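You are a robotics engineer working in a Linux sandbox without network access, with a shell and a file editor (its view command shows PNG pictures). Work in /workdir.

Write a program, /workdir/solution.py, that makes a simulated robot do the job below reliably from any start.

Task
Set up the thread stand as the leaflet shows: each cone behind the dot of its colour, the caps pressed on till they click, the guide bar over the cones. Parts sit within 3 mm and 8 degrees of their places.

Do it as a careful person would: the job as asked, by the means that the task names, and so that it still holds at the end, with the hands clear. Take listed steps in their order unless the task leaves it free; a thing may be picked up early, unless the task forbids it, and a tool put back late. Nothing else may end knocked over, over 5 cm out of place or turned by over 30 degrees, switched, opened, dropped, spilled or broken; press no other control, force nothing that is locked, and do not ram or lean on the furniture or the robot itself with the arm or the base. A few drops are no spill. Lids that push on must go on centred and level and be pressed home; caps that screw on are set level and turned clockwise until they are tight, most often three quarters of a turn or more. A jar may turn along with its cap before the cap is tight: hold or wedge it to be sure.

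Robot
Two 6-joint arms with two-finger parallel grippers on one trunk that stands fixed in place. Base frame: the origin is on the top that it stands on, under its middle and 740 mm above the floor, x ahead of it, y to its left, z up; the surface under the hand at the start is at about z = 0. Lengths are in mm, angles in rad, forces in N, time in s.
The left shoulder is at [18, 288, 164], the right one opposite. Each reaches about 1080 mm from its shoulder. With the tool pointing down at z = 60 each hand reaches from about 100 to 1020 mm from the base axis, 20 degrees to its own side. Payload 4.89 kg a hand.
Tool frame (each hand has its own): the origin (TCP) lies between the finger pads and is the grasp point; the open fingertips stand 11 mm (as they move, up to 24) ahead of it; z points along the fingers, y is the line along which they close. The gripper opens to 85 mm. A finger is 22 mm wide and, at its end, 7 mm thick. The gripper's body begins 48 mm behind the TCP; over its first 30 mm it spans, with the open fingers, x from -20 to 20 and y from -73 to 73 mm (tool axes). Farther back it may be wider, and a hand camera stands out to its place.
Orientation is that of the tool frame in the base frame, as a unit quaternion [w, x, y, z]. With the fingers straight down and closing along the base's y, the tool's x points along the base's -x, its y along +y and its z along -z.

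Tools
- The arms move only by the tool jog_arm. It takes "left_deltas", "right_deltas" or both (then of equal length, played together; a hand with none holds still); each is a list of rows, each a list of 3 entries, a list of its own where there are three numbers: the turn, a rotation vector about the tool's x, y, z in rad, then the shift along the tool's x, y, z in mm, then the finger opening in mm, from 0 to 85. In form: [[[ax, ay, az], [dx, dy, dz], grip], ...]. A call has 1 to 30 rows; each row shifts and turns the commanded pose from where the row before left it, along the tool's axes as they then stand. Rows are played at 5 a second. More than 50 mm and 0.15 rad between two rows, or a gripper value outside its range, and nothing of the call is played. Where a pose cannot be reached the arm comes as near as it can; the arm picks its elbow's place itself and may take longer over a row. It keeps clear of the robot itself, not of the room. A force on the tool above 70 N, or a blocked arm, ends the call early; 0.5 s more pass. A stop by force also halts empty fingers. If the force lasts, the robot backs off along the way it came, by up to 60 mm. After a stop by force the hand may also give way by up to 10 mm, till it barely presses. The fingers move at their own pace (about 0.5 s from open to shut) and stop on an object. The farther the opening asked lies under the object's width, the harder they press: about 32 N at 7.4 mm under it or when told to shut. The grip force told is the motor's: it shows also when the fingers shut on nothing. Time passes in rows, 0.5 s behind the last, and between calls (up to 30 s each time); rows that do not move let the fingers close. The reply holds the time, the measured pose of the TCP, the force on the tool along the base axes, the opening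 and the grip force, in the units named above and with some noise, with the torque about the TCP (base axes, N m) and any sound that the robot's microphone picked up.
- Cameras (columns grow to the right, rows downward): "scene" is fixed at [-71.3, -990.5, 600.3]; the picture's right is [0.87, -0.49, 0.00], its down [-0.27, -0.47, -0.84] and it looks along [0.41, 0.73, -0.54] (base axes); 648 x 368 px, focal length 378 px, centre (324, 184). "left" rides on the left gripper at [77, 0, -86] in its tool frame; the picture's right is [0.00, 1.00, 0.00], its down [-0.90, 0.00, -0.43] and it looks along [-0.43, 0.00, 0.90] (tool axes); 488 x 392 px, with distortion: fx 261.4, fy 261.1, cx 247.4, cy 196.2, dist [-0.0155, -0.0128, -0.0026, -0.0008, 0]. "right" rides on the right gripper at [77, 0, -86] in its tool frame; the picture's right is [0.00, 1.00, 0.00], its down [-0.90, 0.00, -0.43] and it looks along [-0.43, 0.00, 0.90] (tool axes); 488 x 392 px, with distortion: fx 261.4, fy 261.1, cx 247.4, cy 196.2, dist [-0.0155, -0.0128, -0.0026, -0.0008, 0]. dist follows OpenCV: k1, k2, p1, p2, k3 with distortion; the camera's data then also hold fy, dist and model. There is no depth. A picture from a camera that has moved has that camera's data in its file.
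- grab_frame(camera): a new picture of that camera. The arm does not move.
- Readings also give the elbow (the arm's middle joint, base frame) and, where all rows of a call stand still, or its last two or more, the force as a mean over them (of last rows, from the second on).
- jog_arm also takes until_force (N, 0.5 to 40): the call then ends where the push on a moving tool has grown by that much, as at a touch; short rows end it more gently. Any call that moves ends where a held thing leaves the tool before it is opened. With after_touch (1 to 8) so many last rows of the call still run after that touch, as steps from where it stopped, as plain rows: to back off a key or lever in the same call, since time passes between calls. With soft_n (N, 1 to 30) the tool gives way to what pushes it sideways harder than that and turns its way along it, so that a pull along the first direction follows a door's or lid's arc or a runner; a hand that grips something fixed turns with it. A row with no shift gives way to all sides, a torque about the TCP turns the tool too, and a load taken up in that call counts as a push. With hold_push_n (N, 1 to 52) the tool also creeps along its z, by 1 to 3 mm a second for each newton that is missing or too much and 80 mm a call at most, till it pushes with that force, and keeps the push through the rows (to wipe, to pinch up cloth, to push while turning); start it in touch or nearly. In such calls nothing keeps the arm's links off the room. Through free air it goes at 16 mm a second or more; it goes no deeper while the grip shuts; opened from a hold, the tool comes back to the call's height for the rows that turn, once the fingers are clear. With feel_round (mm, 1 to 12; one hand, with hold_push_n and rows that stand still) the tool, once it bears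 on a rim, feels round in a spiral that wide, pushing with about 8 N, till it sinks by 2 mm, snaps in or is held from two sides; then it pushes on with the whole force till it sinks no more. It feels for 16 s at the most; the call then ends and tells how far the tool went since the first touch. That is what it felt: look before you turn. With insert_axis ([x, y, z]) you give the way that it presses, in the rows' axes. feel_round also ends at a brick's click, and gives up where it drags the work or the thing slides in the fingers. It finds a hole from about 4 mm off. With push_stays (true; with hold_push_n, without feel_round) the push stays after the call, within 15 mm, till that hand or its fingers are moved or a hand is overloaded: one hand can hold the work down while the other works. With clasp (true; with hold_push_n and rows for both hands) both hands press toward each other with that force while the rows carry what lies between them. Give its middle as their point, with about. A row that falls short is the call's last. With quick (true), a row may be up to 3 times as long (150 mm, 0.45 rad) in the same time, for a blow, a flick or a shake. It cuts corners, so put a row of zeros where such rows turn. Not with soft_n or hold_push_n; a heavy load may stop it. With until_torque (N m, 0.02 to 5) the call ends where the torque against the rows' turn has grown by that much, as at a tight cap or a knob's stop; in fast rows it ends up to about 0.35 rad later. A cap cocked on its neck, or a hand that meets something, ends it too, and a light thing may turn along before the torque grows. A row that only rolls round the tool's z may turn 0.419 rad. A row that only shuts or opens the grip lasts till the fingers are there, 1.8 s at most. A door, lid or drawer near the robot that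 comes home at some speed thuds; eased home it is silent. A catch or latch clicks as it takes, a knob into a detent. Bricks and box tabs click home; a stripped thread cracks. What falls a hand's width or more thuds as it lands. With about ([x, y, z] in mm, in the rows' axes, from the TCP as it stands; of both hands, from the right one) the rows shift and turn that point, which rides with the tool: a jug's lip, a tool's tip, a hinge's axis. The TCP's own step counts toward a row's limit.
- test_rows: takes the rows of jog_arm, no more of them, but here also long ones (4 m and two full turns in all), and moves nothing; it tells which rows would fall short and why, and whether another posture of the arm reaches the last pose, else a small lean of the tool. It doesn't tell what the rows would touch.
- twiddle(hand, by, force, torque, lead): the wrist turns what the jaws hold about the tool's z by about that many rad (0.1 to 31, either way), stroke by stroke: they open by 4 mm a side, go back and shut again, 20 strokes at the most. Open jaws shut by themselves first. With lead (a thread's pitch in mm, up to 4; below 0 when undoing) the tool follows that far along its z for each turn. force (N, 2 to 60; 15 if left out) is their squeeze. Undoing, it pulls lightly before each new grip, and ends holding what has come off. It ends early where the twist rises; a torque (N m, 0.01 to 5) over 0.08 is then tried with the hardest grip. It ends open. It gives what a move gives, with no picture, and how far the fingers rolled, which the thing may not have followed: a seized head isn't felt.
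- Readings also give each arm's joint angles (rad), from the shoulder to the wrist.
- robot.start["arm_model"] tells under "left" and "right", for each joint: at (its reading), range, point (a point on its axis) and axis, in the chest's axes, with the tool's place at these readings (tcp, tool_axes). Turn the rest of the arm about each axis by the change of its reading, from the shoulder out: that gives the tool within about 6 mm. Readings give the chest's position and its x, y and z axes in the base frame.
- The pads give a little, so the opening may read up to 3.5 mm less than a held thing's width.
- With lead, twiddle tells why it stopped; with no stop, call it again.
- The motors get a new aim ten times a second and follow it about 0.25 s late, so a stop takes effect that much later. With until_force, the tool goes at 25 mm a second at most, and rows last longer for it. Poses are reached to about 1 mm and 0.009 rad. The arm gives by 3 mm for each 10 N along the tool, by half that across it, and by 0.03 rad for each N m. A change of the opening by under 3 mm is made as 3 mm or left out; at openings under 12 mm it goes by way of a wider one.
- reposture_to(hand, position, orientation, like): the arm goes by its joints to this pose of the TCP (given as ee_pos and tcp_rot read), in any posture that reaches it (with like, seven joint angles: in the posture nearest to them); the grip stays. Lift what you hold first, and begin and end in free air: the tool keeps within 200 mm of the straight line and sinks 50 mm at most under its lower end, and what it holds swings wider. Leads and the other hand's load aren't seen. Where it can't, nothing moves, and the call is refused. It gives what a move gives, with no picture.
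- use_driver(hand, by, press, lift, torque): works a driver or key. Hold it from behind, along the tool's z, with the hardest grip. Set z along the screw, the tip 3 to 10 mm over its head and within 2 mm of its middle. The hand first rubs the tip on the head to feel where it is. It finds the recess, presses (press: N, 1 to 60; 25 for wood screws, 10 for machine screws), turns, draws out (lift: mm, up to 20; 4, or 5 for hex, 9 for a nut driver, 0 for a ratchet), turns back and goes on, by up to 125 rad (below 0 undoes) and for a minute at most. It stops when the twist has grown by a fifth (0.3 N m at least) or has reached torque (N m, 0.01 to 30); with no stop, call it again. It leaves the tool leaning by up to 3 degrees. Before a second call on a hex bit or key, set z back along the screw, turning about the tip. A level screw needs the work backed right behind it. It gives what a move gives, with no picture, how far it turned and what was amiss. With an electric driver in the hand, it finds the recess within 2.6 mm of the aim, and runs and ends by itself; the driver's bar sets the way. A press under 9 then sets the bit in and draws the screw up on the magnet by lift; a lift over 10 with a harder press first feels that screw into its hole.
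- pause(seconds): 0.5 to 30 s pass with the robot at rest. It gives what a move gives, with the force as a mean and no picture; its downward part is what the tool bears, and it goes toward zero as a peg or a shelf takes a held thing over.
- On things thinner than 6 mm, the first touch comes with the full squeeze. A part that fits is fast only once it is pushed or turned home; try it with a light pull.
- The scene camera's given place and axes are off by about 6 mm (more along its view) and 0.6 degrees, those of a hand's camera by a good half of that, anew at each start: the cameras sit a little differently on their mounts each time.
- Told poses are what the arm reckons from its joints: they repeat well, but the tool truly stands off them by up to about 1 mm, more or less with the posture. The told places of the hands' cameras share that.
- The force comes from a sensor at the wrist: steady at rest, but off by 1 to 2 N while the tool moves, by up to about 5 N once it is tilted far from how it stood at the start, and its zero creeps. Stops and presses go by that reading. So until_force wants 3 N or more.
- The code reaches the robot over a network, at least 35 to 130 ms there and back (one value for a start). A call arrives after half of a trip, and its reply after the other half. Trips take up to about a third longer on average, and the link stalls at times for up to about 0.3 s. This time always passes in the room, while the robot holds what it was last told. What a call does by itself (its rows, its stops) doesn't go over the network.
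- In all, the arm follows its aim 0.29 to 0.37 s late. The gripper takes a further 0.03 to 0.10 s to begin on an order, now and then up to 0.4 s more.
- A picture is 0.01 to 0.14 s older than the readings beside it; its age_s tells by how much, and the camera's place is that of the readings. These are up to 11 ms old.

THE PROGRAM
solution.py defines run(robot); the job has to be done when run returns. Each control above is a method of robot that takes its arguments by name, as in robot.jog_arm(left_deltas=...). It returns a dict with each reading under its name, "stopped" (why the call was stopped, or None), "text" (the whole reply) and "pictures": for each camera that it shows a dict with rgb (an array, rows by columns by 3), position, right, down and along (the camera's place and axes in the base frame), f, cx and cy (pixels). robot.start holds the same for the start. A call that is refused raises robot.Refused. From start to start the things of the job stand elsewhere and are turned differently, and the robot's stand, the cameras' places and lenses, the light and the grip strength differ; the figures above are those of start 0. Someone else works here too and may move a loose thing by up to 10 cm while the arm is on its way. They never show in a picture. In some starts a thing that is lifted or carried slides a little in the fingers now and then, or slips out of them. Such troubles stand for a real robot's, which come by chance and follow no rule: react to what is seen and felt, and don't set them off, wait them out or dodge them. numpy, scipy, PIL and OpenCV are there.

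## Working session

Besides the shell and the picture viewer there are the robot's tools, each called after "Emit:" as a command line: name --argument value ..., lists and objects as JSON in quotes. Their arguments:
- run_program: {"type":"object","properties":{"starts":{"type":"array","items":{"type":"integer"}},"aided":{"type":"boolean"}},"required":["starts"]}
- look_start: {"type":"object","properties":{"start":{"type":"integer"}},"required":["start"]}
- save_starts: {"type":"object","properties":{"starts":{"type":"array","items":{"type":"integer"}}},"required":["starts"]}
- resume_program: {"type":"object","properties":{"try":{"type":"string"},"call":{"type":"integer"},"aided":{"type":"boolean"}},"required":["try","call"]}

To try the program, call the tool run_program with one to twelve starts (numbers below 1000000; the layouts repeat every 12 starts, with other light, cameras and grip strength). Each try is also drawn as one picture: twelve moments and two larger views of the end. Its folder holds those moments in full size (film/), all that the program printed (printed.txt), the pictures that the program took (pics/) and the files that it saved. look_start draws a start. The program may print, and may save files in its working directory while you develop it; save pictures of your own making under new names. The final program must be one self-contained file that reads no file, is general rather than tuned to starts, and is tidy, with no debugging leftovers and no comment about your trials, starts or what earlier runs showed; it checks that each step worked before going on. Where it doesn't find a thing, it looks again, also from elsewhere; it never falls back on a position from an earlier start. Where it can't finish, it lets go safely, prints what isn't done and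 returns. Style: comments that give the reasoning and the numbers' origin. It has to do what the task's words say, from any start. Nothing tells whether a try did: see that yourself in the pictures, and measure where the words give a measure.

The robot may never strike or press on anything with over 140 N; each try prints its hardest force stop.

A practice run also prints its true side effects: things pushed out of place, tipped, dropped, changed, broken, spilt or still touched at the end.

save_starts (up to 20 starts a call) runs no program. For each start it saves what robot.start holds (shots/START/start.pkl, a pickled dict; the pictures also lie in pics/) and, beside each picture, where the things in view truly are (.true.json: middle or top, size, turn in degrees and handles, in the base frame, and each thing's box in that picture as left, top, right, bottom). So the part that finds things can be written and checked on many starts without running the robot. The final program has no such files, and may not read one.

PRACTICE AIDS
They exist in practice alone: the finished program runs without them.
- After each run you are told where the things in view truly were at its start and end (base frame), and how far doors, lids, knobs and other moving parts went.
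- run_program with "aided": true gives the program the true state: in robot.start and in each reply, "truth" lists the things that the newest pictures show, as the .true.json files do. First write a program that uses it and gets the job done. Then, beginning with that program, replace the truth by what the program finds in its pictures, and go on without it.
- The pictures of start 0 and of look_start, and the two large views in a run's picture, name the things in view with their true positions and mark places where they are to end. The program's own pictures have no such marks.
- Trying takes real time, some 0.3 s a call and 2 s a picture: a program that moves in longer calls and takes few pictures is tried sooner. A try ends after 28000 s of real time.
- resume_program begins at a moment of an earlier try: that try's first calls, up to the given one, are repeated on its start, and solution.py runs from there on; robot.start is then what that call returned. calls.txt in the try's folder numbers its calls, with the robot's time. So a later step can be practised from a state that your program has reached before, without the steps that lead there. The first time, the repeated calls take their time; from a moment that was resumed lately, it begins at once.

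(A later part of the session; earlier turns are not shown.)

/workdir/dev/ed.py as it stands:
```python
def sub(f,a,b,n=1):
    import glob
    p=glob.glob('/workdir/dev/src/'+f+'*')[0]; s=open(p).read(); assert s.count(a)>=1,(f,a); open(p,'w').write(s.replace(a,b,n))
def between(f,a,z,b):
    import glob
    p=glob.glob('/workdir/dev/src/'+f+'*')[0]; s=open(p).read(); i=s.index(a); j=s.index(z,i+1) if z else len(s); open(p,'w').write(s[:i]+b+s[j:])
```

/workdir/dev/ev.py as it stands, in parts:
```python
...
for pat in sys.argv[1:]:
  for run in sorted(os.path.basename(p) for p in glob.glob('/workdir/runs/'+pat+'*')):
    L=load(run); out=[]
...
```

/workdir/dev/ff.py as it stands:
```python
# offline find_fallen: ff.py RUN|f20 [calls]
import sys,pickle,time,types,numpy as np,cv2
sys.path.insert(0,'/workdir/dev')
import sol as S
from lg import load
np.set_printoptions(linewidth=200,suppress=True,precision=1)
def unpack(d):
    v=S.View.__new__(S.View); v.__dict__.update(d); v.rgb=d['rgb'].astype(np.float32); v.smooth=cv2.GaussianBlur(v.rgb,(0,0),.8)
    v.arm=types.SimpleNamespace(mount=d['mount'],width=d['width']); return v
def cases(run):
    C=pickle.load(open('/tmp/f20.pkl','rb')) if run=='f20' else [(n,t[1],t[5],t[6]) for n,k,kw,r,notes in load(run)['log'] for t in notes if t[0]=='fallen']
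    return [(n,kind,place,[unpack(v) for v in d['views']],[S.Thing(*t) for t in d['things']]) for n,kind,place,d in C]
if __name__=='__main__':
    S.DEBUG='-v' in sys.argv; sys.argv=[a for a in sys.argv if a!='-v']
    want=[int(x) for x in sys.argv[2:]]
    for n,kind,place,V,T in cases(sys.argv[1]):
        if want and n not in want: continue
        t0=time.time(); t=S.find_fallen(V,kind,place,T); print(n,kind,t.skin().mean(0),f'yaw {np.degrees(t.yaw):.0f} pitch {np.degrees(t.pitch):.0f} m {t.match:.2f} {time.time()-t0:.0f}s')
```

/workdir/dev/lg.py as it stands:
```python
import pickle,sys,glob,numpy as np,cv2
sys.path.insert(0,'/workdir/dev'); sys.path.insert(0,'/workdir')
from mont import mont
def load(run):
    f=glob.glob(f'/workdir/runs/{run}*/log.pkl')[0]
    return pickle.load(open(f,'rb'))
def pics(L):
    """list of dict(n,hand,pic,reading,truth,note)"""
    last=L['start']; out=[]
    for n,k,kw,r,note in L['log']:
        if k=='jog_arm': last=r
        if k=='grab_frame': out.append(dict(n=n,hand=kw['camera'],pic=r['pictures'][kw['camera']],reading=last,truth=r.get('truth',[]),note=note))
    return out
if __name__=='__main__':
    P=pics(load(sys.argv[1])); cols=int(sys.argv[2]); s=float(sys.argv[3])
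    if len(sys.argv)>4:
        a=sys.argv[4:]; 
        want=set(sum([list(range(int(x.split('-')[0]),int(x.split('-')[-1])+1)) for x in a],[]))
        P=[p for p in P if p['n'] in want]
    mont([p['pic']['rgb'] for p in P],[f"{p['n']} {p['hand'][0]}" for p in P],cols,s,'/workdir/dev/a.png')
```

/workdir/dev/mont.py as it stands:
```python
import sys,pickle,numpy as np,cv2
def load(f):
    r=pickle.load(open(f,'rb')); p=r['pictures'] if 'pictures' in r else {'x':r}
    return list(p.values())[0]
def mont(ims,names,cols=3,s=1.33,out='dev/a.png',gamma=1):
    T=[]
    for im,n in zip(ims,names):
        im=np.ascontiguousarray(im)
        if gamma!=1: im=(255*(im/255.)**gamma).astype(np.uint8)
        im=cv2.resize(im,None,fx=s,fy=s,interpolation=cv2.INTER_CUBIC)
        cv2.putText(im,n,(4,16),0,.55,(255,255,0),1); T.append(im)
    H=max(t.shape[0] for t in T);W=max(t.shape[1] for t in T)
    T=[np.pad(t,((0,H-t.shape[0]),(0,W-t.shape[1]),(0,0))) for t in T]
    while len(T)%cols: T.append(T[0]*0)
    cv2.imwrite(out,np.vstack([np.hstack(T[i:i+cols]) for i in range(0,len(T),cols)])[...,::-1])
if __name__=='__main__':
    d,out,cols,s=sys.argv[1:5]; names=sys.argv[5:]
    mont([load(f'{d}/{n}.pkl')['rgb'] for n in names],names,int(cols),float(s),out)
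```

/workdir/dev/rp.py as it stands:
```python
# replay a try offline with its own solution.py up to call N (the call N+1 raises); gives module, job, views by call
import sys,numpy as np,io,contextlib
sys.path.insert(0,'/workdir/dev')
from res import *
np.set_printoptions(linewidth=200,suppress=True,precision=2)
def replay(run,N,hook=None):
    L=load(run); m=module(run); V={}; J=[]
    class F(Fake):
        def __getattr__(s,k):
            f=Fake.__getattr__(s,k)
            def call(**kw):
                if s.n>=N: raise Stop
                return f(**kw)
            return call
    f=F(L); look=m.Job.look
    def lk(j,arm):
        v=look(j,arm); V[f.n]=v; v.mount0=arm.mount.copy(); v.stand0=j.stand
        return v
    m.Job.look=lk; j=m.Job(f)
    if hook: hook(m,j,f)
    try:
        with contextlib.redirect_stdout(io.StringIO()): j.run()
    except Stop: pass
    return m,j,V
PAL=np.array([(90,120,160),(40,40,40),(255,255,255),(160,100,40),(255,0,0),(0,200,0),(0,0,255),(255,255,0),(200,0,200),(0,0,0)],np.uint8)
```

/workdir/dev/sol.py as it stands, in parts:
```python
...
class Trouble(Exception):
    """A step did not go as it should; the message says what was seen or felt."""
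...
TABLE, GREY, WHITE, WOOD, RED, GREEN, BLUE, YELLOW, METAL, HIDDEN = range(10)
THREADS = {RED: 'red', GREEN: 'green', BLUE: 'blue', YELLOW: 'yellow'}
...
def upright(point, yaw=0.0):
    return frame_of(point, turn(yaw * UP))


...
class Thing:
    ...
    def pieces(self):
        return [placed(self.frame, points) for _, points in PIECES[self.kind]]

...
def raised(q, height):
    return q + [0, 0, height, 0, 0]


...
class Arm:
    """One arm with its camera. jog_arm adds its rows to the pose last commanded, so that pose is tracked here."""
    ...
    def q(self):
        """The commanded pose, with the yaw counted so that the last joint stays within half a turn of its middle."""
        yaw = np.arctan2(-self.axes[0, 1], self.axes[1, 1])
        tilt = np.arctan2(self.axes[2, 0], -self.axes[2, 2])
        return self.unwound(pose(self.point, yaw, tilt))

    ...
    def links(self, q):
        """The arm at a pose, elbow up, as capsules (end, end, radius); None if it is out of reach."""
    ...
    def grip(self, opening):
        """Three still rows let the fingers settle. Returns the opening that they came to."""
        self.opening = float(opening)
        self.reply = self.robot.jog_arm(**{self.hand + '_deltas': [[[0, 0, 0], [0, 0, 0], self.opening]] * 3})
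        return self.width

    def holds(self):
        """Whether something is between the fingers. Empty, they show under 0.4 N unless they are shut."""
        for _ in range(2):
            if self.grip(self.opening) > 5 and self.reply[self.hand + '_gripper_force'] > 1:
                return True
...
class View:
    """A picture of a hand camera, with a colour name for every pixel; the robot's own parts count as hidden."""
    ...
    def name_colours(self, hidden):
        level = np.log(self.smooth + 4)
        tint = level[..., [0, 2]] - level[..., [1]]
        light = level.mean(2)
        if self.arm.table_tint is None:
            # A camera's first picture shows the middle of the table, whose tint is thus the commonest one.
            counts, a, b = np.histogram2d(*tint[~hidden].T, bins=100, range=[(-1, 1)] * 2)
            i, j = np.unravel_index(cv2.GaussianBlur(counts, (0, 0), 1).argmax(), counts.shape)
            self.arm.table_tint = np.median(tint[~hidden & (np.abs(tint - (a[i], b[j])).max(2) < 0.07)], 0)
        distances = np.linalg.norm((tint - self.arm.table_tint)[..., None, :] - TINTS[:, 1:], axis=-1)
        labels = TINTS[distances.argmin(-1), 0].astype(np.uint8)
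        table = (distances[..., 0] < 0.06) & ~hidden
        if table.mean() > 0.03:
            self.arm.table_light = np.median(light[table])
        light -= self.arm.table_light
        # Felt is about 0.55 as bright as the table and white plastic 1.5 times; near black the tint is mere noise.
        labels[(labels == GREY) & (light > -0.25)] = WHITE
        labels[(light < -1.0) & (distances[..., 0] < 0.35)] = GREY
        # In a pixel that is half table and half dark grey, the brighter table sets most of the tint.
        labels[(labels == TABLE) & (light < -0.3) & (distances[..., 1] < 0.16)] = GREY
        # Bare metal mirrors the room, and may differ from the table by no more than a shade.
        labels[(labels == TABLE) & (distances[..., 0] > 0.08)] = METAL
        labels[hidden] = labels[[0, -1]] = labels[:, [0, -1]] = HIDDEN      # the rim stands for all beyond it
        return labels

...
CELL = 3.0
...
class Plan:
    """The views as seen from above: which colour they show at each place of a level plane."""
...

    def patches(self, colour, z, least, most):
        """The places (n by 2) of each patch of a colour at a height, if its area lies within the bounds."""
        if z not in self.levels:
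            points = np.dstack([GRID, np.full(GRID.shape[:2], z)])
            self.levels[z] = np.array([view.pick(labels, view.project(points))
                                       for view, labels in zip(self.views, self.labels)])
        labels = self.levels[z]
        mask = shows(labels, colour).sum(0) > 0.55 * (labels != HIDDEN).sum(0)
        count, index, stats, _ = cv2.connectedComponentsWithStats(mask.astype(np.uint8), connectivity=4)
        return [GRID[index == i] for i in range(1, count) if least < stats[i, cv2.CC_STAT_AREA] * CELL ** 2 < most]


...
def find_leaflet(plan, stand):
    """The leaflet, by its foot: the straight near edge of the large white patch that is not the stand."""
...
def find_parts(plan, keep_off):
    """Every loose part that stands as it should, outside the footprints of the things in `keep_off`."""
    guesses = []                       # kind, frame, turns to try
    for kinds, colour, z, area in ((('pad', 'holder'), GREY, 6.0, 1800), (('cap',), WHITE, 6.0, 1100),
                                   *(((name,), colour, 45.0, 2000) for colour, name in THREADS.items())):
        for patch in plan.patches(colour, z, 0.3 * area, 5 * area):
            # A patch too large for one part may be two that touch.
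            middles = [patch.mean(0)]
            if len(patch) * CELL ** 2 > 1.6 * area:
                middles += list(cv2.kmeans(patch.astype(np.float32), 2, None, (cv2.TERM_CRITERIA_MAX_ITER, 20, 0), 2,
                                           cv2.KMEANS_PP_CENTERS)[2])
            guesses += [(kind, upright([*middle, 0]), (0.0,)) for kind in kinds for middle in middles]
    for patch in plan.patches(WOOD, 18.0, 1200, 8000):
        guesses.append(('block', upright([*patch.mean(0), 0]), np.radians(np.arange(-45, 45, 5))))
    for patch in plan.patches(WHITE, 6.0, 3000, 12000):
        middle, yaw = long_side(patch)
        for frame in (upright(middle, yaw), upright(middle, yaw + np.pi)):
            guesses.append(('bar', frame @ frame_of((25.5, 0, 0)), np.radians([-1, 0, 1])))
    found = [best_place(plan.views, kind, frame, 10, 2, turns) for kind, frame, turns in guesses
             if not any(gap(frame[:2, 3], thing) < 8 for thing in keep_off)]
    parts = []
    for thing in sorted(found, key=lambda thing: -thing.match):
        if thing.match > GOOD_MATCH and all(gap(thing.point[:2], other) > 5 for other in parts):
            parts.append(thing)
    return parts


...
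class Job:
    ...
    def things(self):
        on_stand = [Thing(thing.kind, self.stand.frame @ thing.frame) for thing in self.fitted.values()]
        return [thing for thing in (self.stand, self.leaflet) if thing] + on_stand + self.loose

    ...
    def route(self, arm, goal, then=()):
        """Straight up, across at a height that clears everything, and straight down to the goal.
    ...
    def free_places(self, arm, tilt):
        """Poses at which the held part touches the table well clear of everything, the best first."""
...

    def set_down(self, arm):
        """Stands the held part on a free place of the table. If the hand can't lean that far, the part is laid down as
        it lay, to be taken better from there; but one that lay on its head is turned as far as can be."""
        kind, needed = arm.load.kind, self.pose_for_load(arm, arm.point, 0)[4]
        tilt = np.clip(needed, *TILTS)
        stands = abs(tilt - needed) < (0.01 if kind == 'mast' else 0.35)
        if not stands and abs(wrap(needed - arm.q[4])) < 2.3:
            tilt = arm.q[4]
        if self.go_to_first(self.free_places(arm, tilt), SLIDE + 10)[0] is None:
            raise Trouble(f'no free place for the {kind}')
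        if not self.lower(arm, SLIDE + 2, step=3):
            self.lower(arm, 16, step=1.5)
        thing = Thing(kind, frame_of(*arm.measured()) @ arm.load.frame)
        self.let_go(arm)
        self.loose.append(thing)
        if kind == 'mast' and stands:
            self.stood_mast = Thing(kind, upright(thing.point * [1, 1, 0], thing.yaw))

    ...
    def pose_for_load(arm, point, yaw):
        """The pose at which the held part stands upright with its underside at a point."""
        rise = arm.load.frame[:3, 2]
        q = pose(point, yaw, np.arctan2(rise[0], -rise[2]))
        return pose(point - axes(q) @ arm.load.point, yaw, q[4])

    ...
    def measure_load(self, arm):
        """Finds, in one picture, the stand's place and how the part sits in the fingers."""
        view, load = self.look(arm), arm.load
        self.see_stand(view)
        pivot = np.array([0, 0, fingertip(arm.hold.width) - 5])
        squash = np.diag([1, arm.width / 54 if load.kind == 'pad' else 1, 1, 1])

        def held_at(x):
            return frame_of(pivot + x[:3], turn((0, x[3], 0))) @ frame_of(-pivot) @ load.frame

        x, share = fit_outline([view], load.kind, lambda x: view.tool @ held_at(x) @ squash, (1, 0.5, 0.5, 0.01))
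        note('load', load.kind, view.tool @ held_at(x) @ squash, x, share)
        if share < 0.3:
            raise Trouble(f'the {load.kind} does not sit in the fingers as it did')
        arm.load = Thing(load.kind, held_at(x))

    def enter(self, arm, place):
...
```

View /workdir/dev/a.png

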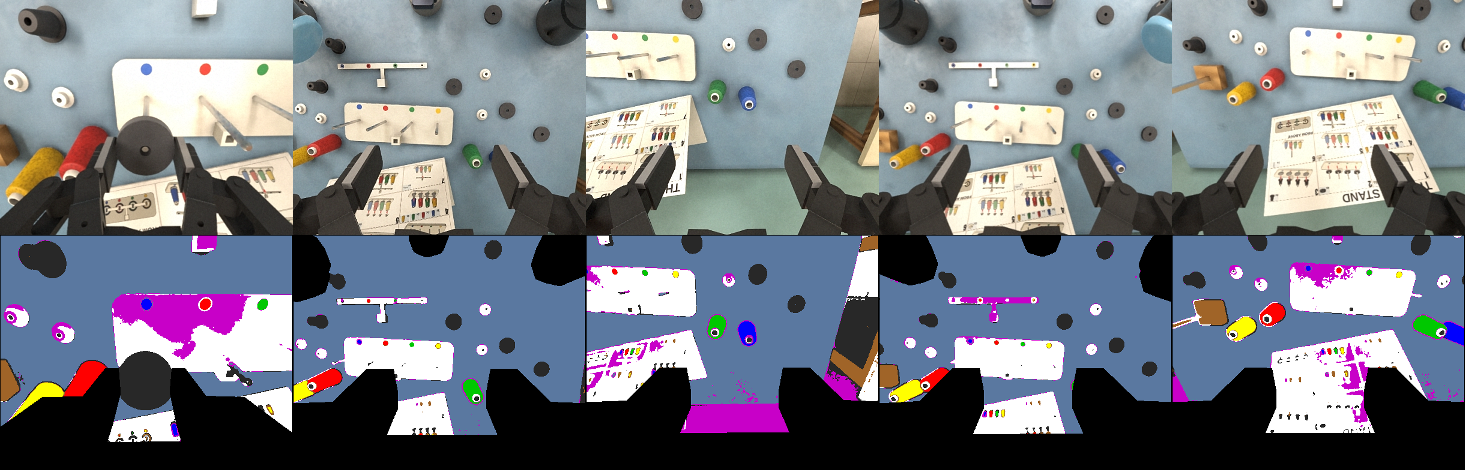

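```bash
cd /workdir/dev; cat > /tmp/e.py <<'EOF'
import sys; sys.path.insert(0,'/workdir/dev')
from ed import *
sub('20',"""        labels[(labels == GREY) & (light > -0.25)] = WHITE
""","""        labels[(labels == GREY) & (light > -0.25)] = WHITE
        labels[self.smooth.min(2) > 230] = WHITE       # overexposed, it loses its tint
""")
sub('10',"""        \"\"\"Three still rows let the fingers settle. Returns the opening that they came to.\"\"\"
        self.opening = float(opening)
        self.reply = self.robot.jog_arm(**{self.hand + '_deltas': [[[0, 0, 0], [0, 0, 0], self.opening]] * 3})
        return self.width
""","""        \"\"\"Three still rows let the fingers settle. Returns the opening that they came to.
        Felt gives way in jerks, each of which ends the call; a pad that is lifted before the last one drops out.\"\"\"
        self.opening = float(opening)
        for _ in range(6):
            self.reply = self.robot.jog_arm(**{self.hand + '_deltas': [[[0, 0, 0], [0, 0, 0], self.opening]] * 3})
            if not self.reply['stopped']:
                break
        return self.width
""")
sub('60',"""        if share < 0.3:
            raise Trouble(f'the {load.kind} does not sit in the fingers as it did')
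        arm.load = Thing(load.kind, held_at(x))
""","""        # A part that doesn't fit its outline has slid; touch will tell how far. Only a pad is held too lightly for that.
        if share > 0.3:
            arm.load = Thing(load.kind, held_at(x))
        elif load.kind == 'pad':
            raise Trouble('the pad has tipped in the fingers')
""")
EOF
python3 /tmp/e.py; ./build.sh
cat > sv.py <<'EOF'
# sv.py RUNPATTERN... : caches every survey of these tries (views and known stand) in /tmp/sv
from rp import *
import os
os.makedirs('/tmp/sv',exist_ok=True)
for pat in sys.argv[1:]:
  for run in sorted(os.path.basename(p) for p in glob.glob('/workdir/runs/'+pat+'*')):
    if os.path.exists(f'/tmp/sv/{run}.pkl'): continue
    out=[]
    def hook(m,j,f):
        init=m.View.__init__
        def i2(s,arm,pic,caps):
            s.caps=caps; s.w=arm.width; s.hid=None; init(s,arm,pic,caps)
        m.View.__init__=i2
        ft=m.Job.find_things
        def f2(j):
            ft(j)
            if f.n>40: out.append(dict(n=f.n,stand=j.stand.frame,colours=j.colours,views=[dict({k:x for k,x in v.__dict__.items() if k not in('arm','smooth','rgb')},rgb=v.rgb.astype(np.uint8),mount=v.arm.mount.copy(),tint=v.arm.table_tint,light=v.arm.table_light,width=v.w) for v in j.views],fitted=len(j.fitted)))
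            if len(out)>=1: raise Stop
        m.Job.find_things=f2
    replay(run,10**9,hook); pickle.dump(out,open(f'/tmp/sv/{run}.pkl','wb'))
EOF
cat > sv2.py <<'EOF'
import sys,glob,pickle,types,numpy as np,cv2,os
sys.path.insert(0,'/workdir/dev')
import sol as S
from collections import Counter
def conv(d):
    v=S.View.__new__(S.View); v.__dict__.update(d); v.rgb=d['rgb'].astype(np.float32); v.smooth=cv2.GaussianBlur(v.rgb,(0,0),.8)
    v.arm=types.SimpleNamespace(mount=d['mount'],width=d['width'],table_tint=d['tint'],table_light=d['light'])
    v.labels=v.name_colours(d['labels']==S.HIDDEN); return v
WANT=Counter(pad=4,holder=4,cap=4,bar=1,block=1,red=1,green=1,blue=1,yellow=1)
if __name__=='__main__':
  for f in sorted(glob.glob('/tmp/sv/'+(sys.argv[1] if len(sys.argv)>1 else '')+'*')):
    for c in pickle.load(open(f,'rb')):
        V=[conv(d) for d in c['views']]; st=S.Thing('stand',c['stand']); plan=S.Plan(V); lf=S.find_leaflet(plan,st)
        P=S.find_parts(plan,[t for t in (st,lf) if t]); n=Counter(t.kind for t in P); K=lambda k:'cone' if k in S.THREADS.values() else k
        print(os.path.basename(f)[4:-4],c['n'],'leaflet',lf and round(lf.match,2),'missing',dict(WANT-n),'extra',dict(n-WANT),{k:round(float(min([t.match for t in P if K(t.kind)==k],default=0)),2) for k in ('pad','holder','cap','cone','block','bar')})
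EOF
time python3 sv.py 024 026; time python3 sv2.py
```

```text
start48 68 leaflet 0.87 missing {} extra {} {'pad': 0.93, 'holder': 0.91, 'cap': 0.94, 'cone': 0.91, 'block': 0.88, 'bar': 0.89}
start49 68 leaflet 0.87 missing {'bar': 1} extra {} {'pad': 0.86, 'holder': 0.91, 'cap': 0.86, 'cone': 0.86, 'block': 0.87, 'bar': 0.0}
start50 68 leaflet 0.88 missing {} extra {} {'pad': 0.92, 'holder': 0.79, 'cap': 0.93, 'cone': 0.81, 'block': 0.87, 'bar': 0.83}
start51 68 leaflet 0.9 missing {} extra {} {'pad': 0.93, 'holder': 0.89, 'cap': 0.95, 'cone': 0.86, 'block': 0.88, 'bar': 0.85}
start52 68 leaflet 0.83 missing {} extra {} {'pad': 0.93, 'holder': 0.93, 'cap': 0.94, 'cone': 0.85, 'block': 0.82, 'bar': 0.85}
start53 68 leaflet 0.94 missing {} extra {} {'pad': 0.84, 'holder': 0.88, 'cap': 0.95, 'cone': 0.82, 'block': 0.75, 'bar': 0.78}
start54 68 leaflet 0.87 missing {} extra {} {'pad': 0.83, 'holder': 0.87, 'cap': 0.95, 'cone': 0.85, 'block': 0.88, 'bar': 0.87}
start55 68 leaflet 0.83 missing {} extra {} {'pad': 0.92, 'holder': 0.89, 'cap': 0.95, 'cone': 0.85, 'block': 0.86, 'bar': 0.81}
start56 68 leaflet 0.88 missing {} extra {} {'pad': 0.93, 'holder': 0.89, 'cap': 0.95, 'cone': 0.87, 'block': 0.89, 'bar': 0.89}
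start57 68 leaflet 0.87 missing {} extra {} {'pad': 0.9, 'holder': 0.74, 'cap': 0.95, 'cone': 0.87, 'block': 0.89, 'bar': 0.91}
start58 68 leaflet 0.86 missing {} extra {} {'pad': 0.91, 'holder': 0.73, 'cap': 0.93, 'cone': 0.87, 'block': 0.88, 'bar': 0.91}
start59 68 leaflet 0.91 missing {} extra {} {'pad': 0.95, 'holder': 0.87, 'cap': 0.94, 'cone': 0.82, 'block': 0.9, 'bar': 0.89}
real	1m1.477s
user	0m57.960s
sys	0m4.334s

real	0m23.035s
user	0m22.648s
sys	0m0.610s
```

```bash
cd /workdir/dev; cat > /tmp/e.py <<'EOF'
import sys; sys.path.insert(0,'/workdir/dev')
from ed import *
sub('30',"""    def patches(self, colour, z, least, most):
        \"\"\"The places (n by 2) of each patch of a colour at a height, if its area lies within the bounds.\"\"\"
""","""    def patches(self, colour, z, least, most, bridge=0):
        \"\"\"The places (n by 2) of each patch of a colour at a height, if its area lies within the bounds. Gaps as
        wide as `bridge` don't part a patch.\"\"\"
""")
sub('30',"""        count, index, stats, _ = cv2.connectedComponentsWithStats(mask.astype(np.uint8), connectivity=4)
""","""        size = 1 + 2 * int(bridge / CELL / 2)
        mask = cv2.morphologyEx(mask.astype(np.uint8), cv2.MORPH_CLOSE, np.ones((size, size), np.uint8))
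        count, index, stats, _ = cv2.connectedComponentsWithStats(mask, connectivity=4)
""")
sub('30',"""    for patch in plan.patches(WHITE, 6.0, 3000, 12000):
""","""    # The bar's eyes are nearly as wide as it is, and may cut its patch in pieces.
    for patch in plan.patches(WHITE, 6.0, 3000, 12000) + plan.patches(WHITE, 6.0, 3000, 12000, bridge=18):
""")
EOF
python3 /tmp/e.py; ./build.sh; python3 sv2.py | cut -c1-60,110-; cat gp.py
```

```text
start48 68 leaflet 0.87 missing {} extra {} {'pad': 0.93, 'h 0.88, 'bar': 0.89}
start49 68 leaflet 0.87 missing {} extra {} {'pad': 0.86, 'h 0.87, 'bar': 0.88}
start50 68 leaflet 0.88 missing {} extra {} {'pad': 0.92, 'h 0.87, 'bar': 0.84}
start51 68 leaflet 0.9 missing {} extra {} {'pad': 0.93, 'ho0.88, 'bar': 0.85}
start52 68 leaflet 0.83 missing {} extra {} {'pad': 0.93, 'h 0.82, 'bar': 0.85}
start53 68 leaflet 0.94 missing {} extra {} {'pad': 0.84, 'h 0.75, 'bar': 0.79}
start54 68 leaflet 0.87 missing {} extra {} {'pad': 0.83, 'h 0.88, 'bar': 0.87}
start55 68 leaflet 0.83 missing {} extra {} {'pad': 0.92, 'h 0.86, 'bar': 0.82}
start56 68 leaflet 0.88 missing {} extra {} {'pad': 0.93, 'h 0.89, 'bar': 0.89}
start57 68 leaflet 0.87 missing {} extra {} {'pad': 0.9, 'ho0.89, 'bar': 0.91}
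start58 68 leaflet 0.86 missing {} extra {} {'pad': 0.91, 'h 0.88, 'bar': 0.91}
start59 68 leaflet 0.91 missing {} extra {} {'pad': 0.95, 'h 0.9, 'bar': 0.89}
# gp.py RUN [calls]: grips that the planner has for the fallen parts found
from ff import *
L=load(sys.argv[1]); want=[int(x) for x in sys.argv[2:]]
class R: start=L['start']
for n,k,kw,r,notes in L['log']:
  for t in notes:
    if t[0]=='fallen' and t[4]>.45 and (not want or n in want):
        j=S.Job(R); T=[S.Thing(*u) for u in t[6]['things']]; j.stand=T[0]; j.loose=T[1:]; th=S.Thing(t[1],t[2]); j.active=j.arms[0]
        for g in ([S.GRIPS[th.kind]] if th.stands else S.FALLEN_GRIPS[th.kind]):
            t0=time.time(); o=j.grip_options(th,g,j.stand.point+[43,0,149]); print(n,th.kind,f'{th.pitch:.2f}',g.height,g.depth,len(o),o and (o[0][0].hand,np.round(o[0][1],1),round(S.wrap(o[0][1][3]-th.yaw,np.pi),2)),f'{time.time()-t0:.1f}s')
```

```bash
cd /workdir/dev; cat > /tmp/t.py <<'EOF'
import sys; sys.path.insert(0,'/workdir/dev')
from rp import *
def hook(m,j,f):
    sd=m.Job.set_down
    def s2(j,arm):
        print(f.n,'set_down',arm.hand,'q',arm.q,'needed',round(j.pose_for_load(arm,arm.point,0)[4],2),arm.hold,file=sys.stderr); sd(j,arm)
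    m.Job.set_down=s2
    go=m.Job.grip_options
    def g2(j,thing,grip,mouth):
        o=go(j,thing,grip,mouth)
        if not thing.stands: print(f.n,'options',grip.height,f'yaw {thing.yaw:.2f} pitch {thing.pitch:.2f}',len(o),[(a.hand[0],q[3:].round(2).tolist()) for a,q in o[:4]],file=sys.stderr)
        return o
    m.Job.grip_options=g2
m,j,V=replay('026_start54',440,hook)
print([(t.kind,np.int_(t.point).tolist()) for t in j.things()])
EOF
python3 /tmp/t.py; sed -n 280,305p ../runs/026_start54/calls.txt | awk '{printf "%s ",$4}'
```

```text
[('stand', [277, -49, 0]), ('leaflet', [552, -27, 0]), ('pad', [321, -177, 18]), ('pad', [320, -92, 18]), ('pad', [320, -7, 18]), ('pad', [320, 77, 18]), ('holder', [321, -177, 27]), ('holder', [219, -468, 0]), ('cap', [286, 270, 0]), ('cap', [287, -358, 0]), ('cap', [295, 174, 0]), ('cap', [215, -248, 0]), ('holder', [120, -255, 0]), ('red', [390, -316, 0]), ('block', [370, -471, 0]), ('yellow', [494, -356, 0]), ('blue', [367, 275, 0]), ('green', [475, 62, 0]), ('mast', [370, -471, 6]), ('bar', [147, -62, 60])]
test_rows test_rows test_rows test_rows test_rows test_rows test_rows test_rows test_rows test_rows test_rows test_rows test_rows jog_arm grab_frame jog_arm jog_arm grab_frame jog_arm jog_arm jog_arm jog_arm test_rows jog_arm jog_arm jog_arm 279 options 24 yaw 1.84 pitch 1.76 0 []
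279 options 34 yaw 1.84 pitch 1.76 22 [('r', [1.64, 1.0]), ('r', [1.64, 0.9]), ('r', [-1.31, 0.3]), ('r', [-1.31, 0.5])]
301 set_down right q [ 274.67 -460.26   76.87   -1.3     0.3 ] needed 2.05 Grip(opening=41, width=29, height=34, depth=5, squeeze=0.0)
354 options 24 yaw -3.13 pitch 1.79 107 [('r', [0.01, -0.3]), ('r', [0.01, -0.2]), ('r', [0.01, -0.4]), ('l', [0.01, -0.3])]
364 set_down right q [ 457.47 -217.64   74.02    0.     -0.3 ] needed 1.48 Grip(opening=58, width=32, height=24, depth=9, squeeze=0.0)
429 options 24 yaw 2.36 pitch 1.79 146 [('r', [-0.78, -0.6]), ('r', [-0.78, -0.5]), ('r', [-0.78, -0.4]), ('l', [-0.78, -0.4])]
439 set_down right q [ 458.3  -208.04   74.38   -0.78   -0.6 ] needed 1.2 Grip(opening=58, width=32, height=24, depth=9, squeeze=0.0)
440 set_down right q [ 458.3  -208.04   74.38   -0.78   -0.6 ] needed 1.2 Grip(opening=58, width=32, height=24, depth=9, squeeze=0.0)
```

```bash
cd /workdir/dev; cat > /tmp/t.py <<'EOF'
import sys; sys.path.insert(0,'/workdir/dev')
from rp import *
import itertools,time
m,j,V=replay('026_start54',439)
arm=j.active; L=load('026_start54')
for n in (280,281,285,440): print(n,L['log'][n-1][3]['text'][:260])
arm.can_follow=lambda p:True
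def count(t):
    t0=time.time(); o=list(j.free_places(arm,t)); r=[q for a,q in o[:60] if j.route(arm,m.raised(q,40))]
    print(t,len(o),len(r),[np.round(q,1).tolist() for q in r[:3]],round(time.time()-t0))
count(1.1); count(.8)
j.loose=[t for t in j.loose if t.kind!='bar']+[m.Thing('bar',m.upright((185,-34,0),0))]
count(1.1); count(.8)
EOF
python3 /tmp/t.py
```

```text
280 right hand would fall short: row 16, 17, 18, 19, 20, 21, 22, 29 (row 16: the arm would meet the robot's body; short by 9.0 mm and 0.087 rad; no clear posture reaches the last pose from here; it does with the tool turned by [0.017, -0.14, 0.227] rad about the b
281 right hand would fall short: row 10, 11, 12, 13, 14, 15, 16, 17, 18, 19, 20, 29 (row 10: the arm would meet the robot's body; short by 6.0 mm and 0.052 rad; no clear posture reaches the last pose from here; it does with the tool turned by [0.017, -0.14, 0.227]
285 right hand would fall short: row 29 (row 29: the arm would meet the robot's body; short by 45.0 mm and 0.0 rad; no clear posture reaches the last pose from here; it does with the tool turned by [0.017, -0.14, 0.227] rad about the base axes)
440 t: 548.2
left_ee_pos: [420.2, 519.8, 430.0]
left_tcp_rot: [-0.001, -0.001, 1.0, 0.0]
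left_contact_force: [-0.6, -0.6, 0.4]
left_mean force: [-0.49, -0.46, 0.35]
left_moment: [0.07, -0.12, 0.01]
left_width: 85.2
left_gripper_force: 0.0
left_joint angles: [-0.63
1.1 0 0 [] 2
0.8 7 5 [[476.3, -155.1, 40.9, -2.4, 0.8], [467.3, -206.0, 40.9, 1.6, 0.8], [223.2, 192.8, 40.9, 0.0, 0.8]] 3
1.1 0 0 [] 2
0.8 6 5 [[467.3, -206.0, 40.9, 1.6, 0.8], [476.3, -155.1, 40.9, -2.4, 0.8], [222.9, -387.9, 40.9, 0.8, 0.8]] 3
```

```bash
cd /workdir/dev; cat > /tmp/t.py <<'EOF'
import sys; sys.path.insert(0,'/workdir/dev')
from lg import *
import sol as S
np.set_printoptions(linewidth=200,suppress=True,precision=2)
L=load('020_start44')
class R: start=L['start']
for n,k,kw,r,notes in L['log']:
    if k=='jog_arm':
        h='left' if 'left_deltas' in kw else 'right'
        R.start=r; a=S.Arm(R,h); ls=a.links(a.q)
        low=ls and min(min(l[0][2],l[1][2]) for l in ls[3:7])
        if 'leant' in r['text'] or (low and low<150):
            print(n,h,a.q,'low',round(low),[l for l in r['text'].split('\n') if 'leant' in l])
            if 'leant' in r['text']: print([(np.int_(l[0]).tolist(),np.int_(l[1]).tolist()) for l in ls[4:]],r[h+'_elbow'],r[h+'_joint angles']); print([(u['name'],u['centre']) for u in L['log'][n-1][3].get('truth',[])])
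EOF
python3 /tmp/t.py | cut -c1-700; ls ../runs/020_start44/film
```

```text
320 right [247.1  -65.3   33.4    0.62  -0.8 ] low 132 []
322 right [246.6  -65.5   32.8    0.62  -0.81] low 129 []
323 right [246.6  -65.5   32.9    0.62  -0.81] low 129 []
329 right [255.4  238.7   72.4   -1.57   1.02] low 120 []
330 right [255.4  238.3   40.3   -1.57   1.02] low 88 []
331 right [255.2  238.9   52.3   -1.57   1.03] low 99 ['the right forearm leant on something, up to 78 N']
[([244, -193, 472], [320, -100, 98]), ([331, -109, 98], [216, -15, 98]), ([216, -15, 98], [255, 31, 177]), ([255, 14, 188], [255, 131, 117])] [238.9, -188.9, 471.9] [0.887, 0.759, 0.0, 2.073, 3.74, 1.0, 2.742]
[('thread stand base', [380.0, -100.0, 74.0]), ('felt pad', [371.0, 27.0, 23.0]), ('cone holder', [372.0, -227.0, 51.0]), ('yellow thread cone', [462.0, -423.0, 53.0]), ('felt pad', [372.0, -227.0, 23.0]), ('cone holder', [410.0, -617.0, 24.0]), ('green thread cone', [495.0, 110.0, 53.0]), ('felt pad', [372.0, -142.0, 23.0]), ('cone holder', [255.0, 256.0, 44.0]), ('red thread cone', [403.0, -327.0, 53.0]), ('felt pad', [372.0, -57.0, 23.0]), ('cone holder', [186.0, -236.0, 17.0]), ('blue thread cone', [498.0, 231.0, 53.0]), ('square mast', [369.0, -535.0, 111.0]), ('thread guide bar', [244.0, -14.0, 13.0]), ('spool cap', [405.0, 189.0, 8.0])]
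332 right [255.2  238.9   52.4   -1.57   1.03] low 98 []
334 right [256.2  238.6   71.6   -1.57   1.02] low 120 []
335 right [257.   238.3   39.6   -1.57   1.02] low 88 []
336 right [257.1  238.7   51.7   -1.57   1.02] low 99 ['the right forearm leant on something, up to 79 N']
[([245, -193, 472], [321, -100, 98]), ([333, -110, 98], [217, -15, 98]), ([217, -15, 98], [256, 31, 177]), ([256, 14, 187], [257, 131, 116])] [240.2, -189.0, 472.0] [0.885, 0.759, 0.0, 2.072, 3.737, 1.002, 2.738]
[('thread stand base', [380.0, -100.0, 74.0]), ('felt pad', [371.0, 27.0, 23.0]), ('cone holder', [372.0, -227.0, 51.0]), ('yellow thread cone', [462.0, -423.0, 53.0]), ('felt pad', [372.0, -227.0, 23.0]), ('cone holder', [410.0, -617.0, 24.0]), ('green thread cone', [495.0, 110.0, 53.0]), ('felt pad', [372.0, -142.0, 23.0]), ('cone holder', [257.0, 256.0, 43.0]), ('red thread cone', [403.0, -327.0, 53.0]), ('felt pad', [372.0, -57.0, 23.0]), ('cone holder', [186.0, -236.0, 17.0]), ('blue thread cone', [498.0, 231.0, 53.0]), ('square mast', [369.0, -535.0, 111.0]), ('thread guide bar', [244.0, -14.0, 13.0]), ('spool cap', [405.0, 189.0, 8.0])]
337 right [257.1  238.7   51.8   -1.57   1.02] low 99 []
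339 right [256.2  239.2   71.8   -1.57   1.02] low 120 []
340 right [256.1  238.6   39.8   -1.57   1.02] low 88 []
341 right [256.   238.9   51.3   -1.57   1.02] low 99 ['the right forearm leant on something, up to 78 N']
[([244, -192, 472], [320, -100, 98]), ([331, -109, 98], [216, -15, 98]), ([216, -15, 98], [255, 32, 177]), ([255, 15, 187], [255, 132, 116])] [238.9, -188.0, 472.1] [0.888, 0.759, 0.0, 2.072, 3.738, 1.007, 2.737]
[('thread stand base', [380.0, -100.0, 74.0]), ('felt pad', [371.0, 28.0, 23.0]), ('cone holder', [372.0, -227.0, 51.0]), ('yellow thread cone', [462.0, -423.0, 53.0]), ('felt pad', [372.0, -227.0, 23.0]), ('cone holder', [410.0, -617.0, 24.0]), ('green thread cone', [495.0, 110.0, 53.0]), ('felt pad', [372.0, -142.0, 23.0]), ('cone holder', [256.0, 256.0, 43.0]), ('red thread cone', [403.0, -327.0, 53.0]), ('felt pad', [372.0, -57.0, 23.0]), ('cone holder', [186.0, -236.0, 17.0]), ('blue thread cone', [498.0, 231.0, 53.0]), ('square mast', [369.0, -535.0, 111.0]), ('thread guide bar', [244.0, -14.0, 13.0]), ('spool cap', [405.0, 189.0, 8.0])]
342 right [256.   238.9   51.4   -1.57   1.02] low 99 []
344 right [256.2  239.2   72.5   -1.57   1.02] low 121 []
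345 right [256.4  238.3   39.7   -1.57   1.02] low 88 []
346 right [256.4  238.7   51.7   -1.57   1.02] low 99 ['the right forearm leant on something, up to 79 N']
[([244, -193, 472], [320, -100, 99]), ([332, -109, 99], [216, -15, 99]), ([216, -15, 99], [255, 32, 177]), ([255, 15, 188], [256, 132, 116])] [239.0, -188.9, 472.0] [0.887, 0.759, 0.0, 2.072, 3.737, 1.004, 2.74]
[('thread stand base', [380.0, -100.0, 74.0]), ('felt pad', [371.0, 28.0, 23.0]), ('cone holder', [372.0, -227.0, 51.0]), ('yellow thread cone', [462.0, -423.0, 53.0]), ('felt pad', [372.0, -227.0, 23.0]), ('cone holder', [410.0, -617.0, 24.0]), ('green thread cone', [495.0, 110.0, 53.0]), ('felt pad', [372.0, -142.0, 23.0]), ('cone holder', [256.0, 256.0, 43.0]), ('red thread cone', [403.0, -327.0, 53.0]), ('felt pad', [372.0, -57.0, 23.0]), ('cone holder', [186.0, -236.0, 17.0]), ('blue thread cone', [498.0, 231.0, 53.0]), ('square mast', [369.0, -535.0, 111.0]), ('thread guide bar', [244.0, -14.0, 13.0]), ('spool cap', [405.0, 189.0, 8.0])]
347 right [256.4  238.7   51.8   -1.57   1.02] low 99 []
349 right [256.4  239.    72.    -1.57   1.02] low 120 []
350 right [256.2  238.3   40.1   -1.57   1.02] low 89 []
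351 right [256.4  238.6   51.3   -1.57   1.02] low 99 ['the right forearm leant on something, up to 78 N']
[([245, -193, 472], [320, -100, 98]), ([332, -110, 98], [216, -15, 98]), ([216, -15, 98], [256, 32, 177]), ([256, 14, 187], [256, 131, 116])] [239.0, -188.9, 472.0] [0.888, 0.759, 0.0, 2.073, 3.738, 1.007, 2.738]
[('thread stand base', [380.0, -100.0, 74.0]), ('felt pad', [371.0, 28.0, 23.0]), ('cone holder', [372.0, -227.0, 51.0]), ('yellow thread cone', [462.0, -423.0, 53.0]), ('felt pad', [372.0, -227.0, 23.0]), ('cone holder', [410.0, -617.0, 24.0]), ('green thread cone', [495.0, 110.0, 53.0]), ('felt pad', [372.0, -142.0, 23.0]), ('cone holder', [256.0, 256.0, 43.0]), ('red thread cone', [403.0, -327.0, 53.0]), ('felt pad', [372.0, -57.0, 23.0]), ('cone holder', [186.0, -236.0, 17.0]), ('blue thread cone', [498.0, 231.0, 53.0]), ('square mast', [369.0, -535.0, 111.0]), ('thread guide bar', [244.0, -14.0, 13.0]), ('spool cap', [405.0, 189.0, 8.0])]
352 right [256.4  238.6   51.4   -1.57   1.02] low 99 []
354 right [256.1  238.4   71.9   -1.57   1.02] low 121 []
355 right [256.   238.4   39.9   -1.57   1.02] low 89 []
356 right [256.   238.8   51.4   -1.57   1.02] low 99 ['the right forearm leant on something, up to 79 N']
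[([244, -193, 472], [320, -100, 99]), ([332, -109, 99], [216, -15, 99]), ([216, -15, 99], [256, 32, 177]), ([256, 15, 188], [256, 132, 116])] [239.0, -189.1, 472.1] [0.888, 0.759, 0.0, 2.072, 3.737, 1.004, 2.742]
[('thread stand base', [380.0, -100.0, 74.0]), ('felt pad', [371.0, 28.0, 23.0]), ('cone holder', [372.0, -227.0, 51.0]), ('yellow thread cone', [462.0, -423.0, 53.0]), ('felt pad', [372.0, -227.0, 23.0]), ('cone holder', [410.0, -617.0, 24.0]), ('green thread cone', [495.0, 110.0, 53.0]), ('felt pad', [372.0, -142.0, 23.0]), ('cone holder', [256.0, 256.0, 43.0]), ('red thread cone', [403.0, -327.0, 53.0]), ('felt pad', [372.0, -57.0, 23.0]), ('cone holder', [186.0, -236.0, 17.0]), ('blue thread cone', [498.0, 231.0, 53.0]), ('square mast', [369.0, -535.0, 111.0]), ('thread guide bar', [244.0, -14.0, 13.0]), ('spool cap', [405.0, 189.0, 8.0])]
357 right [256.   238.8   51.4   -1.57   1.02] low 98 []
359 right [256.   238.9   71.9   -1.57   1.02] low 121 []
360 right [255.7  238.8   40.    -1.57   1.02] low 88 []
361 right [256.3  239.1   51.3   -1.57   1.02] low 99 ['the right forearm leant on something, up to 79 N']
[([244, -192, 472], [320, -99, 98]), ([332, -109, 98], [216, -15, 98]), ([216, -15, 98], [255, 32, 177]), ([255, 15, 187], [256, 132, 116])] [239.1, -188.0, 472.0] [0.888, 0.759, 0.0, 2.072, 3.737, 1.007, 2.738]
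[('thread stand base', [380.0, -100.0, 74.0]), ('felt pad', [371.0, 28.0, 23.0]), ('cone holder', [372.0, -227.0, 51.0]), ('yellow thread cone', [462.0, -423.0, 53.0]), ('felt pad', [372.0, -227.0, 23.0]), ('cone holder', [410.0, -617.0, 24.0]), ('green thread cone', [495.0, 110.0, 53.0]), ('felt pad', [372.0, -142.0, 23.0]), ('cone holder', [256.0, 256.0, 43.0]), ('red thread cone', [403.0, -327.0, 53.0]), ('felt pad', [372.0, -57.0, 23.0]), ('cone holder', [186.0, -236.0, 17.0]), ('blue thread cone', [498.0, 231.0, 53.0]), ('square mast', [369.0, -535.0, 111.0]), ('thread guide bar', [244.0, -14.0, 13.0]), ('spool cap', [405.0, 189.0, 8.0])]
362 right [256.3  239.1   51.4   -1.57   1.02] low 99 []
364 right [256.4  238.9   71.3   -1.57   1.02] low 120 []
365 right [256.   238.5   39.6   -1.57   1.02] low 88 []
366 right [256.1  238.6   51.3   -1.57   1.02] low 99 ['the right forearm leant on something, up to 79 N']
[([245, -192, 471], [320, -100, 98]), ([331, -110, 98], [216, -15, 98]), ([216, -15, 98], [255, 31, 177]), ([255, 14, 187], [255, 131, 116])] [239.0, -189.0, 472.1] [0.888, 0.759, 0.0, 2.072, 3.737, 1.005, 2.742]
[('thread stand base', [380.0, -100.0, 74.0]), ('felt pad', [371.0, 28.0, 23.0]), ('cone holder', [372.0, -227.0, 51.0]), ('yellow thread cone', [462.0, -423.0, 53.0]), ('felt pad', [372.0, -227.0, 23.0]), ('cone holder', [410.0, -617.0, 24.0]), ('green thread cone', [495.0, 110.0, 53.0]), ('felt pad', [372.0, -142.0, 23.0]), ('cone holder', [256.0, 256.0, 43.0]), ('red thread cone', [403.0, -327.0, 53.0]), ('felt pad', [372.0, -57.0, 23.0]), ('cone holder', [186.0, -236.0, 17.0]), ('blue thread cone', [498.0, 231.0, 53.0]), ('square mast', [369.0, -535.0, 111.0]), ('thread guide bar', [244.0, -14.0, 13.0]), ('spool cap', [405.0, 189.0, 8.0])]
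367 right [256.   238.9   52.6   -1.57   1.03] low 99 ['the right forearm leant on something, up to 74 N']
[([244, -193, 472], [320, -100, 99]), ([332, -109, 99], [216, -15, 99]), ([216, -15, 99], [255, 31, 178]), ([255, 14, 188], [255, 131, 117])] [239.0, -189.0, 472.1] [0.888, 0.759, 0.0, 2.072, 3.742, 1.005, 2.742]
[('thread stand base', [380.0, -100.0, 74.0]), ('felt pad', [371.0, 28.0, 23.0]), ('cone holder', [372.0, -227.0, 51.0]), ('yellow thread cone', [462.0, -423.0, 53.0]), ('felt pad', [372.0, -227.0, 23.0]), ('cone holder', [410.0, -617.0, 24.0]), ('green thread cone', [495.0, 110.0, 53.0]), ('felt pad', [372.0, -142.0, 23.0]), ('cone holder', [256.0, 256.0, 44.0]), ('red thread cone', [403.0, -327.0, 53.0]), ('felt pad', [372.0, -57.0, 23.0]), ('cone holder', [186.0, -236.0, 17.0]), ('blue thread cone', [498.0, 231.0, 53.0]), ('square mast', [369.0, -535.0, 111.0]), ('thread guide bar', [244.0, -14.0, 13.0]), ('spool cap', [405.0, 189.0, 8.0])]
00_0s.png
01_29s.png
02_75s.png
03_100s.png
04_129s.png
05_166s.png
06_231s.png
07_290s.png
08_365s.png
09_451s.png
10_622s.png
11_711s.png
```

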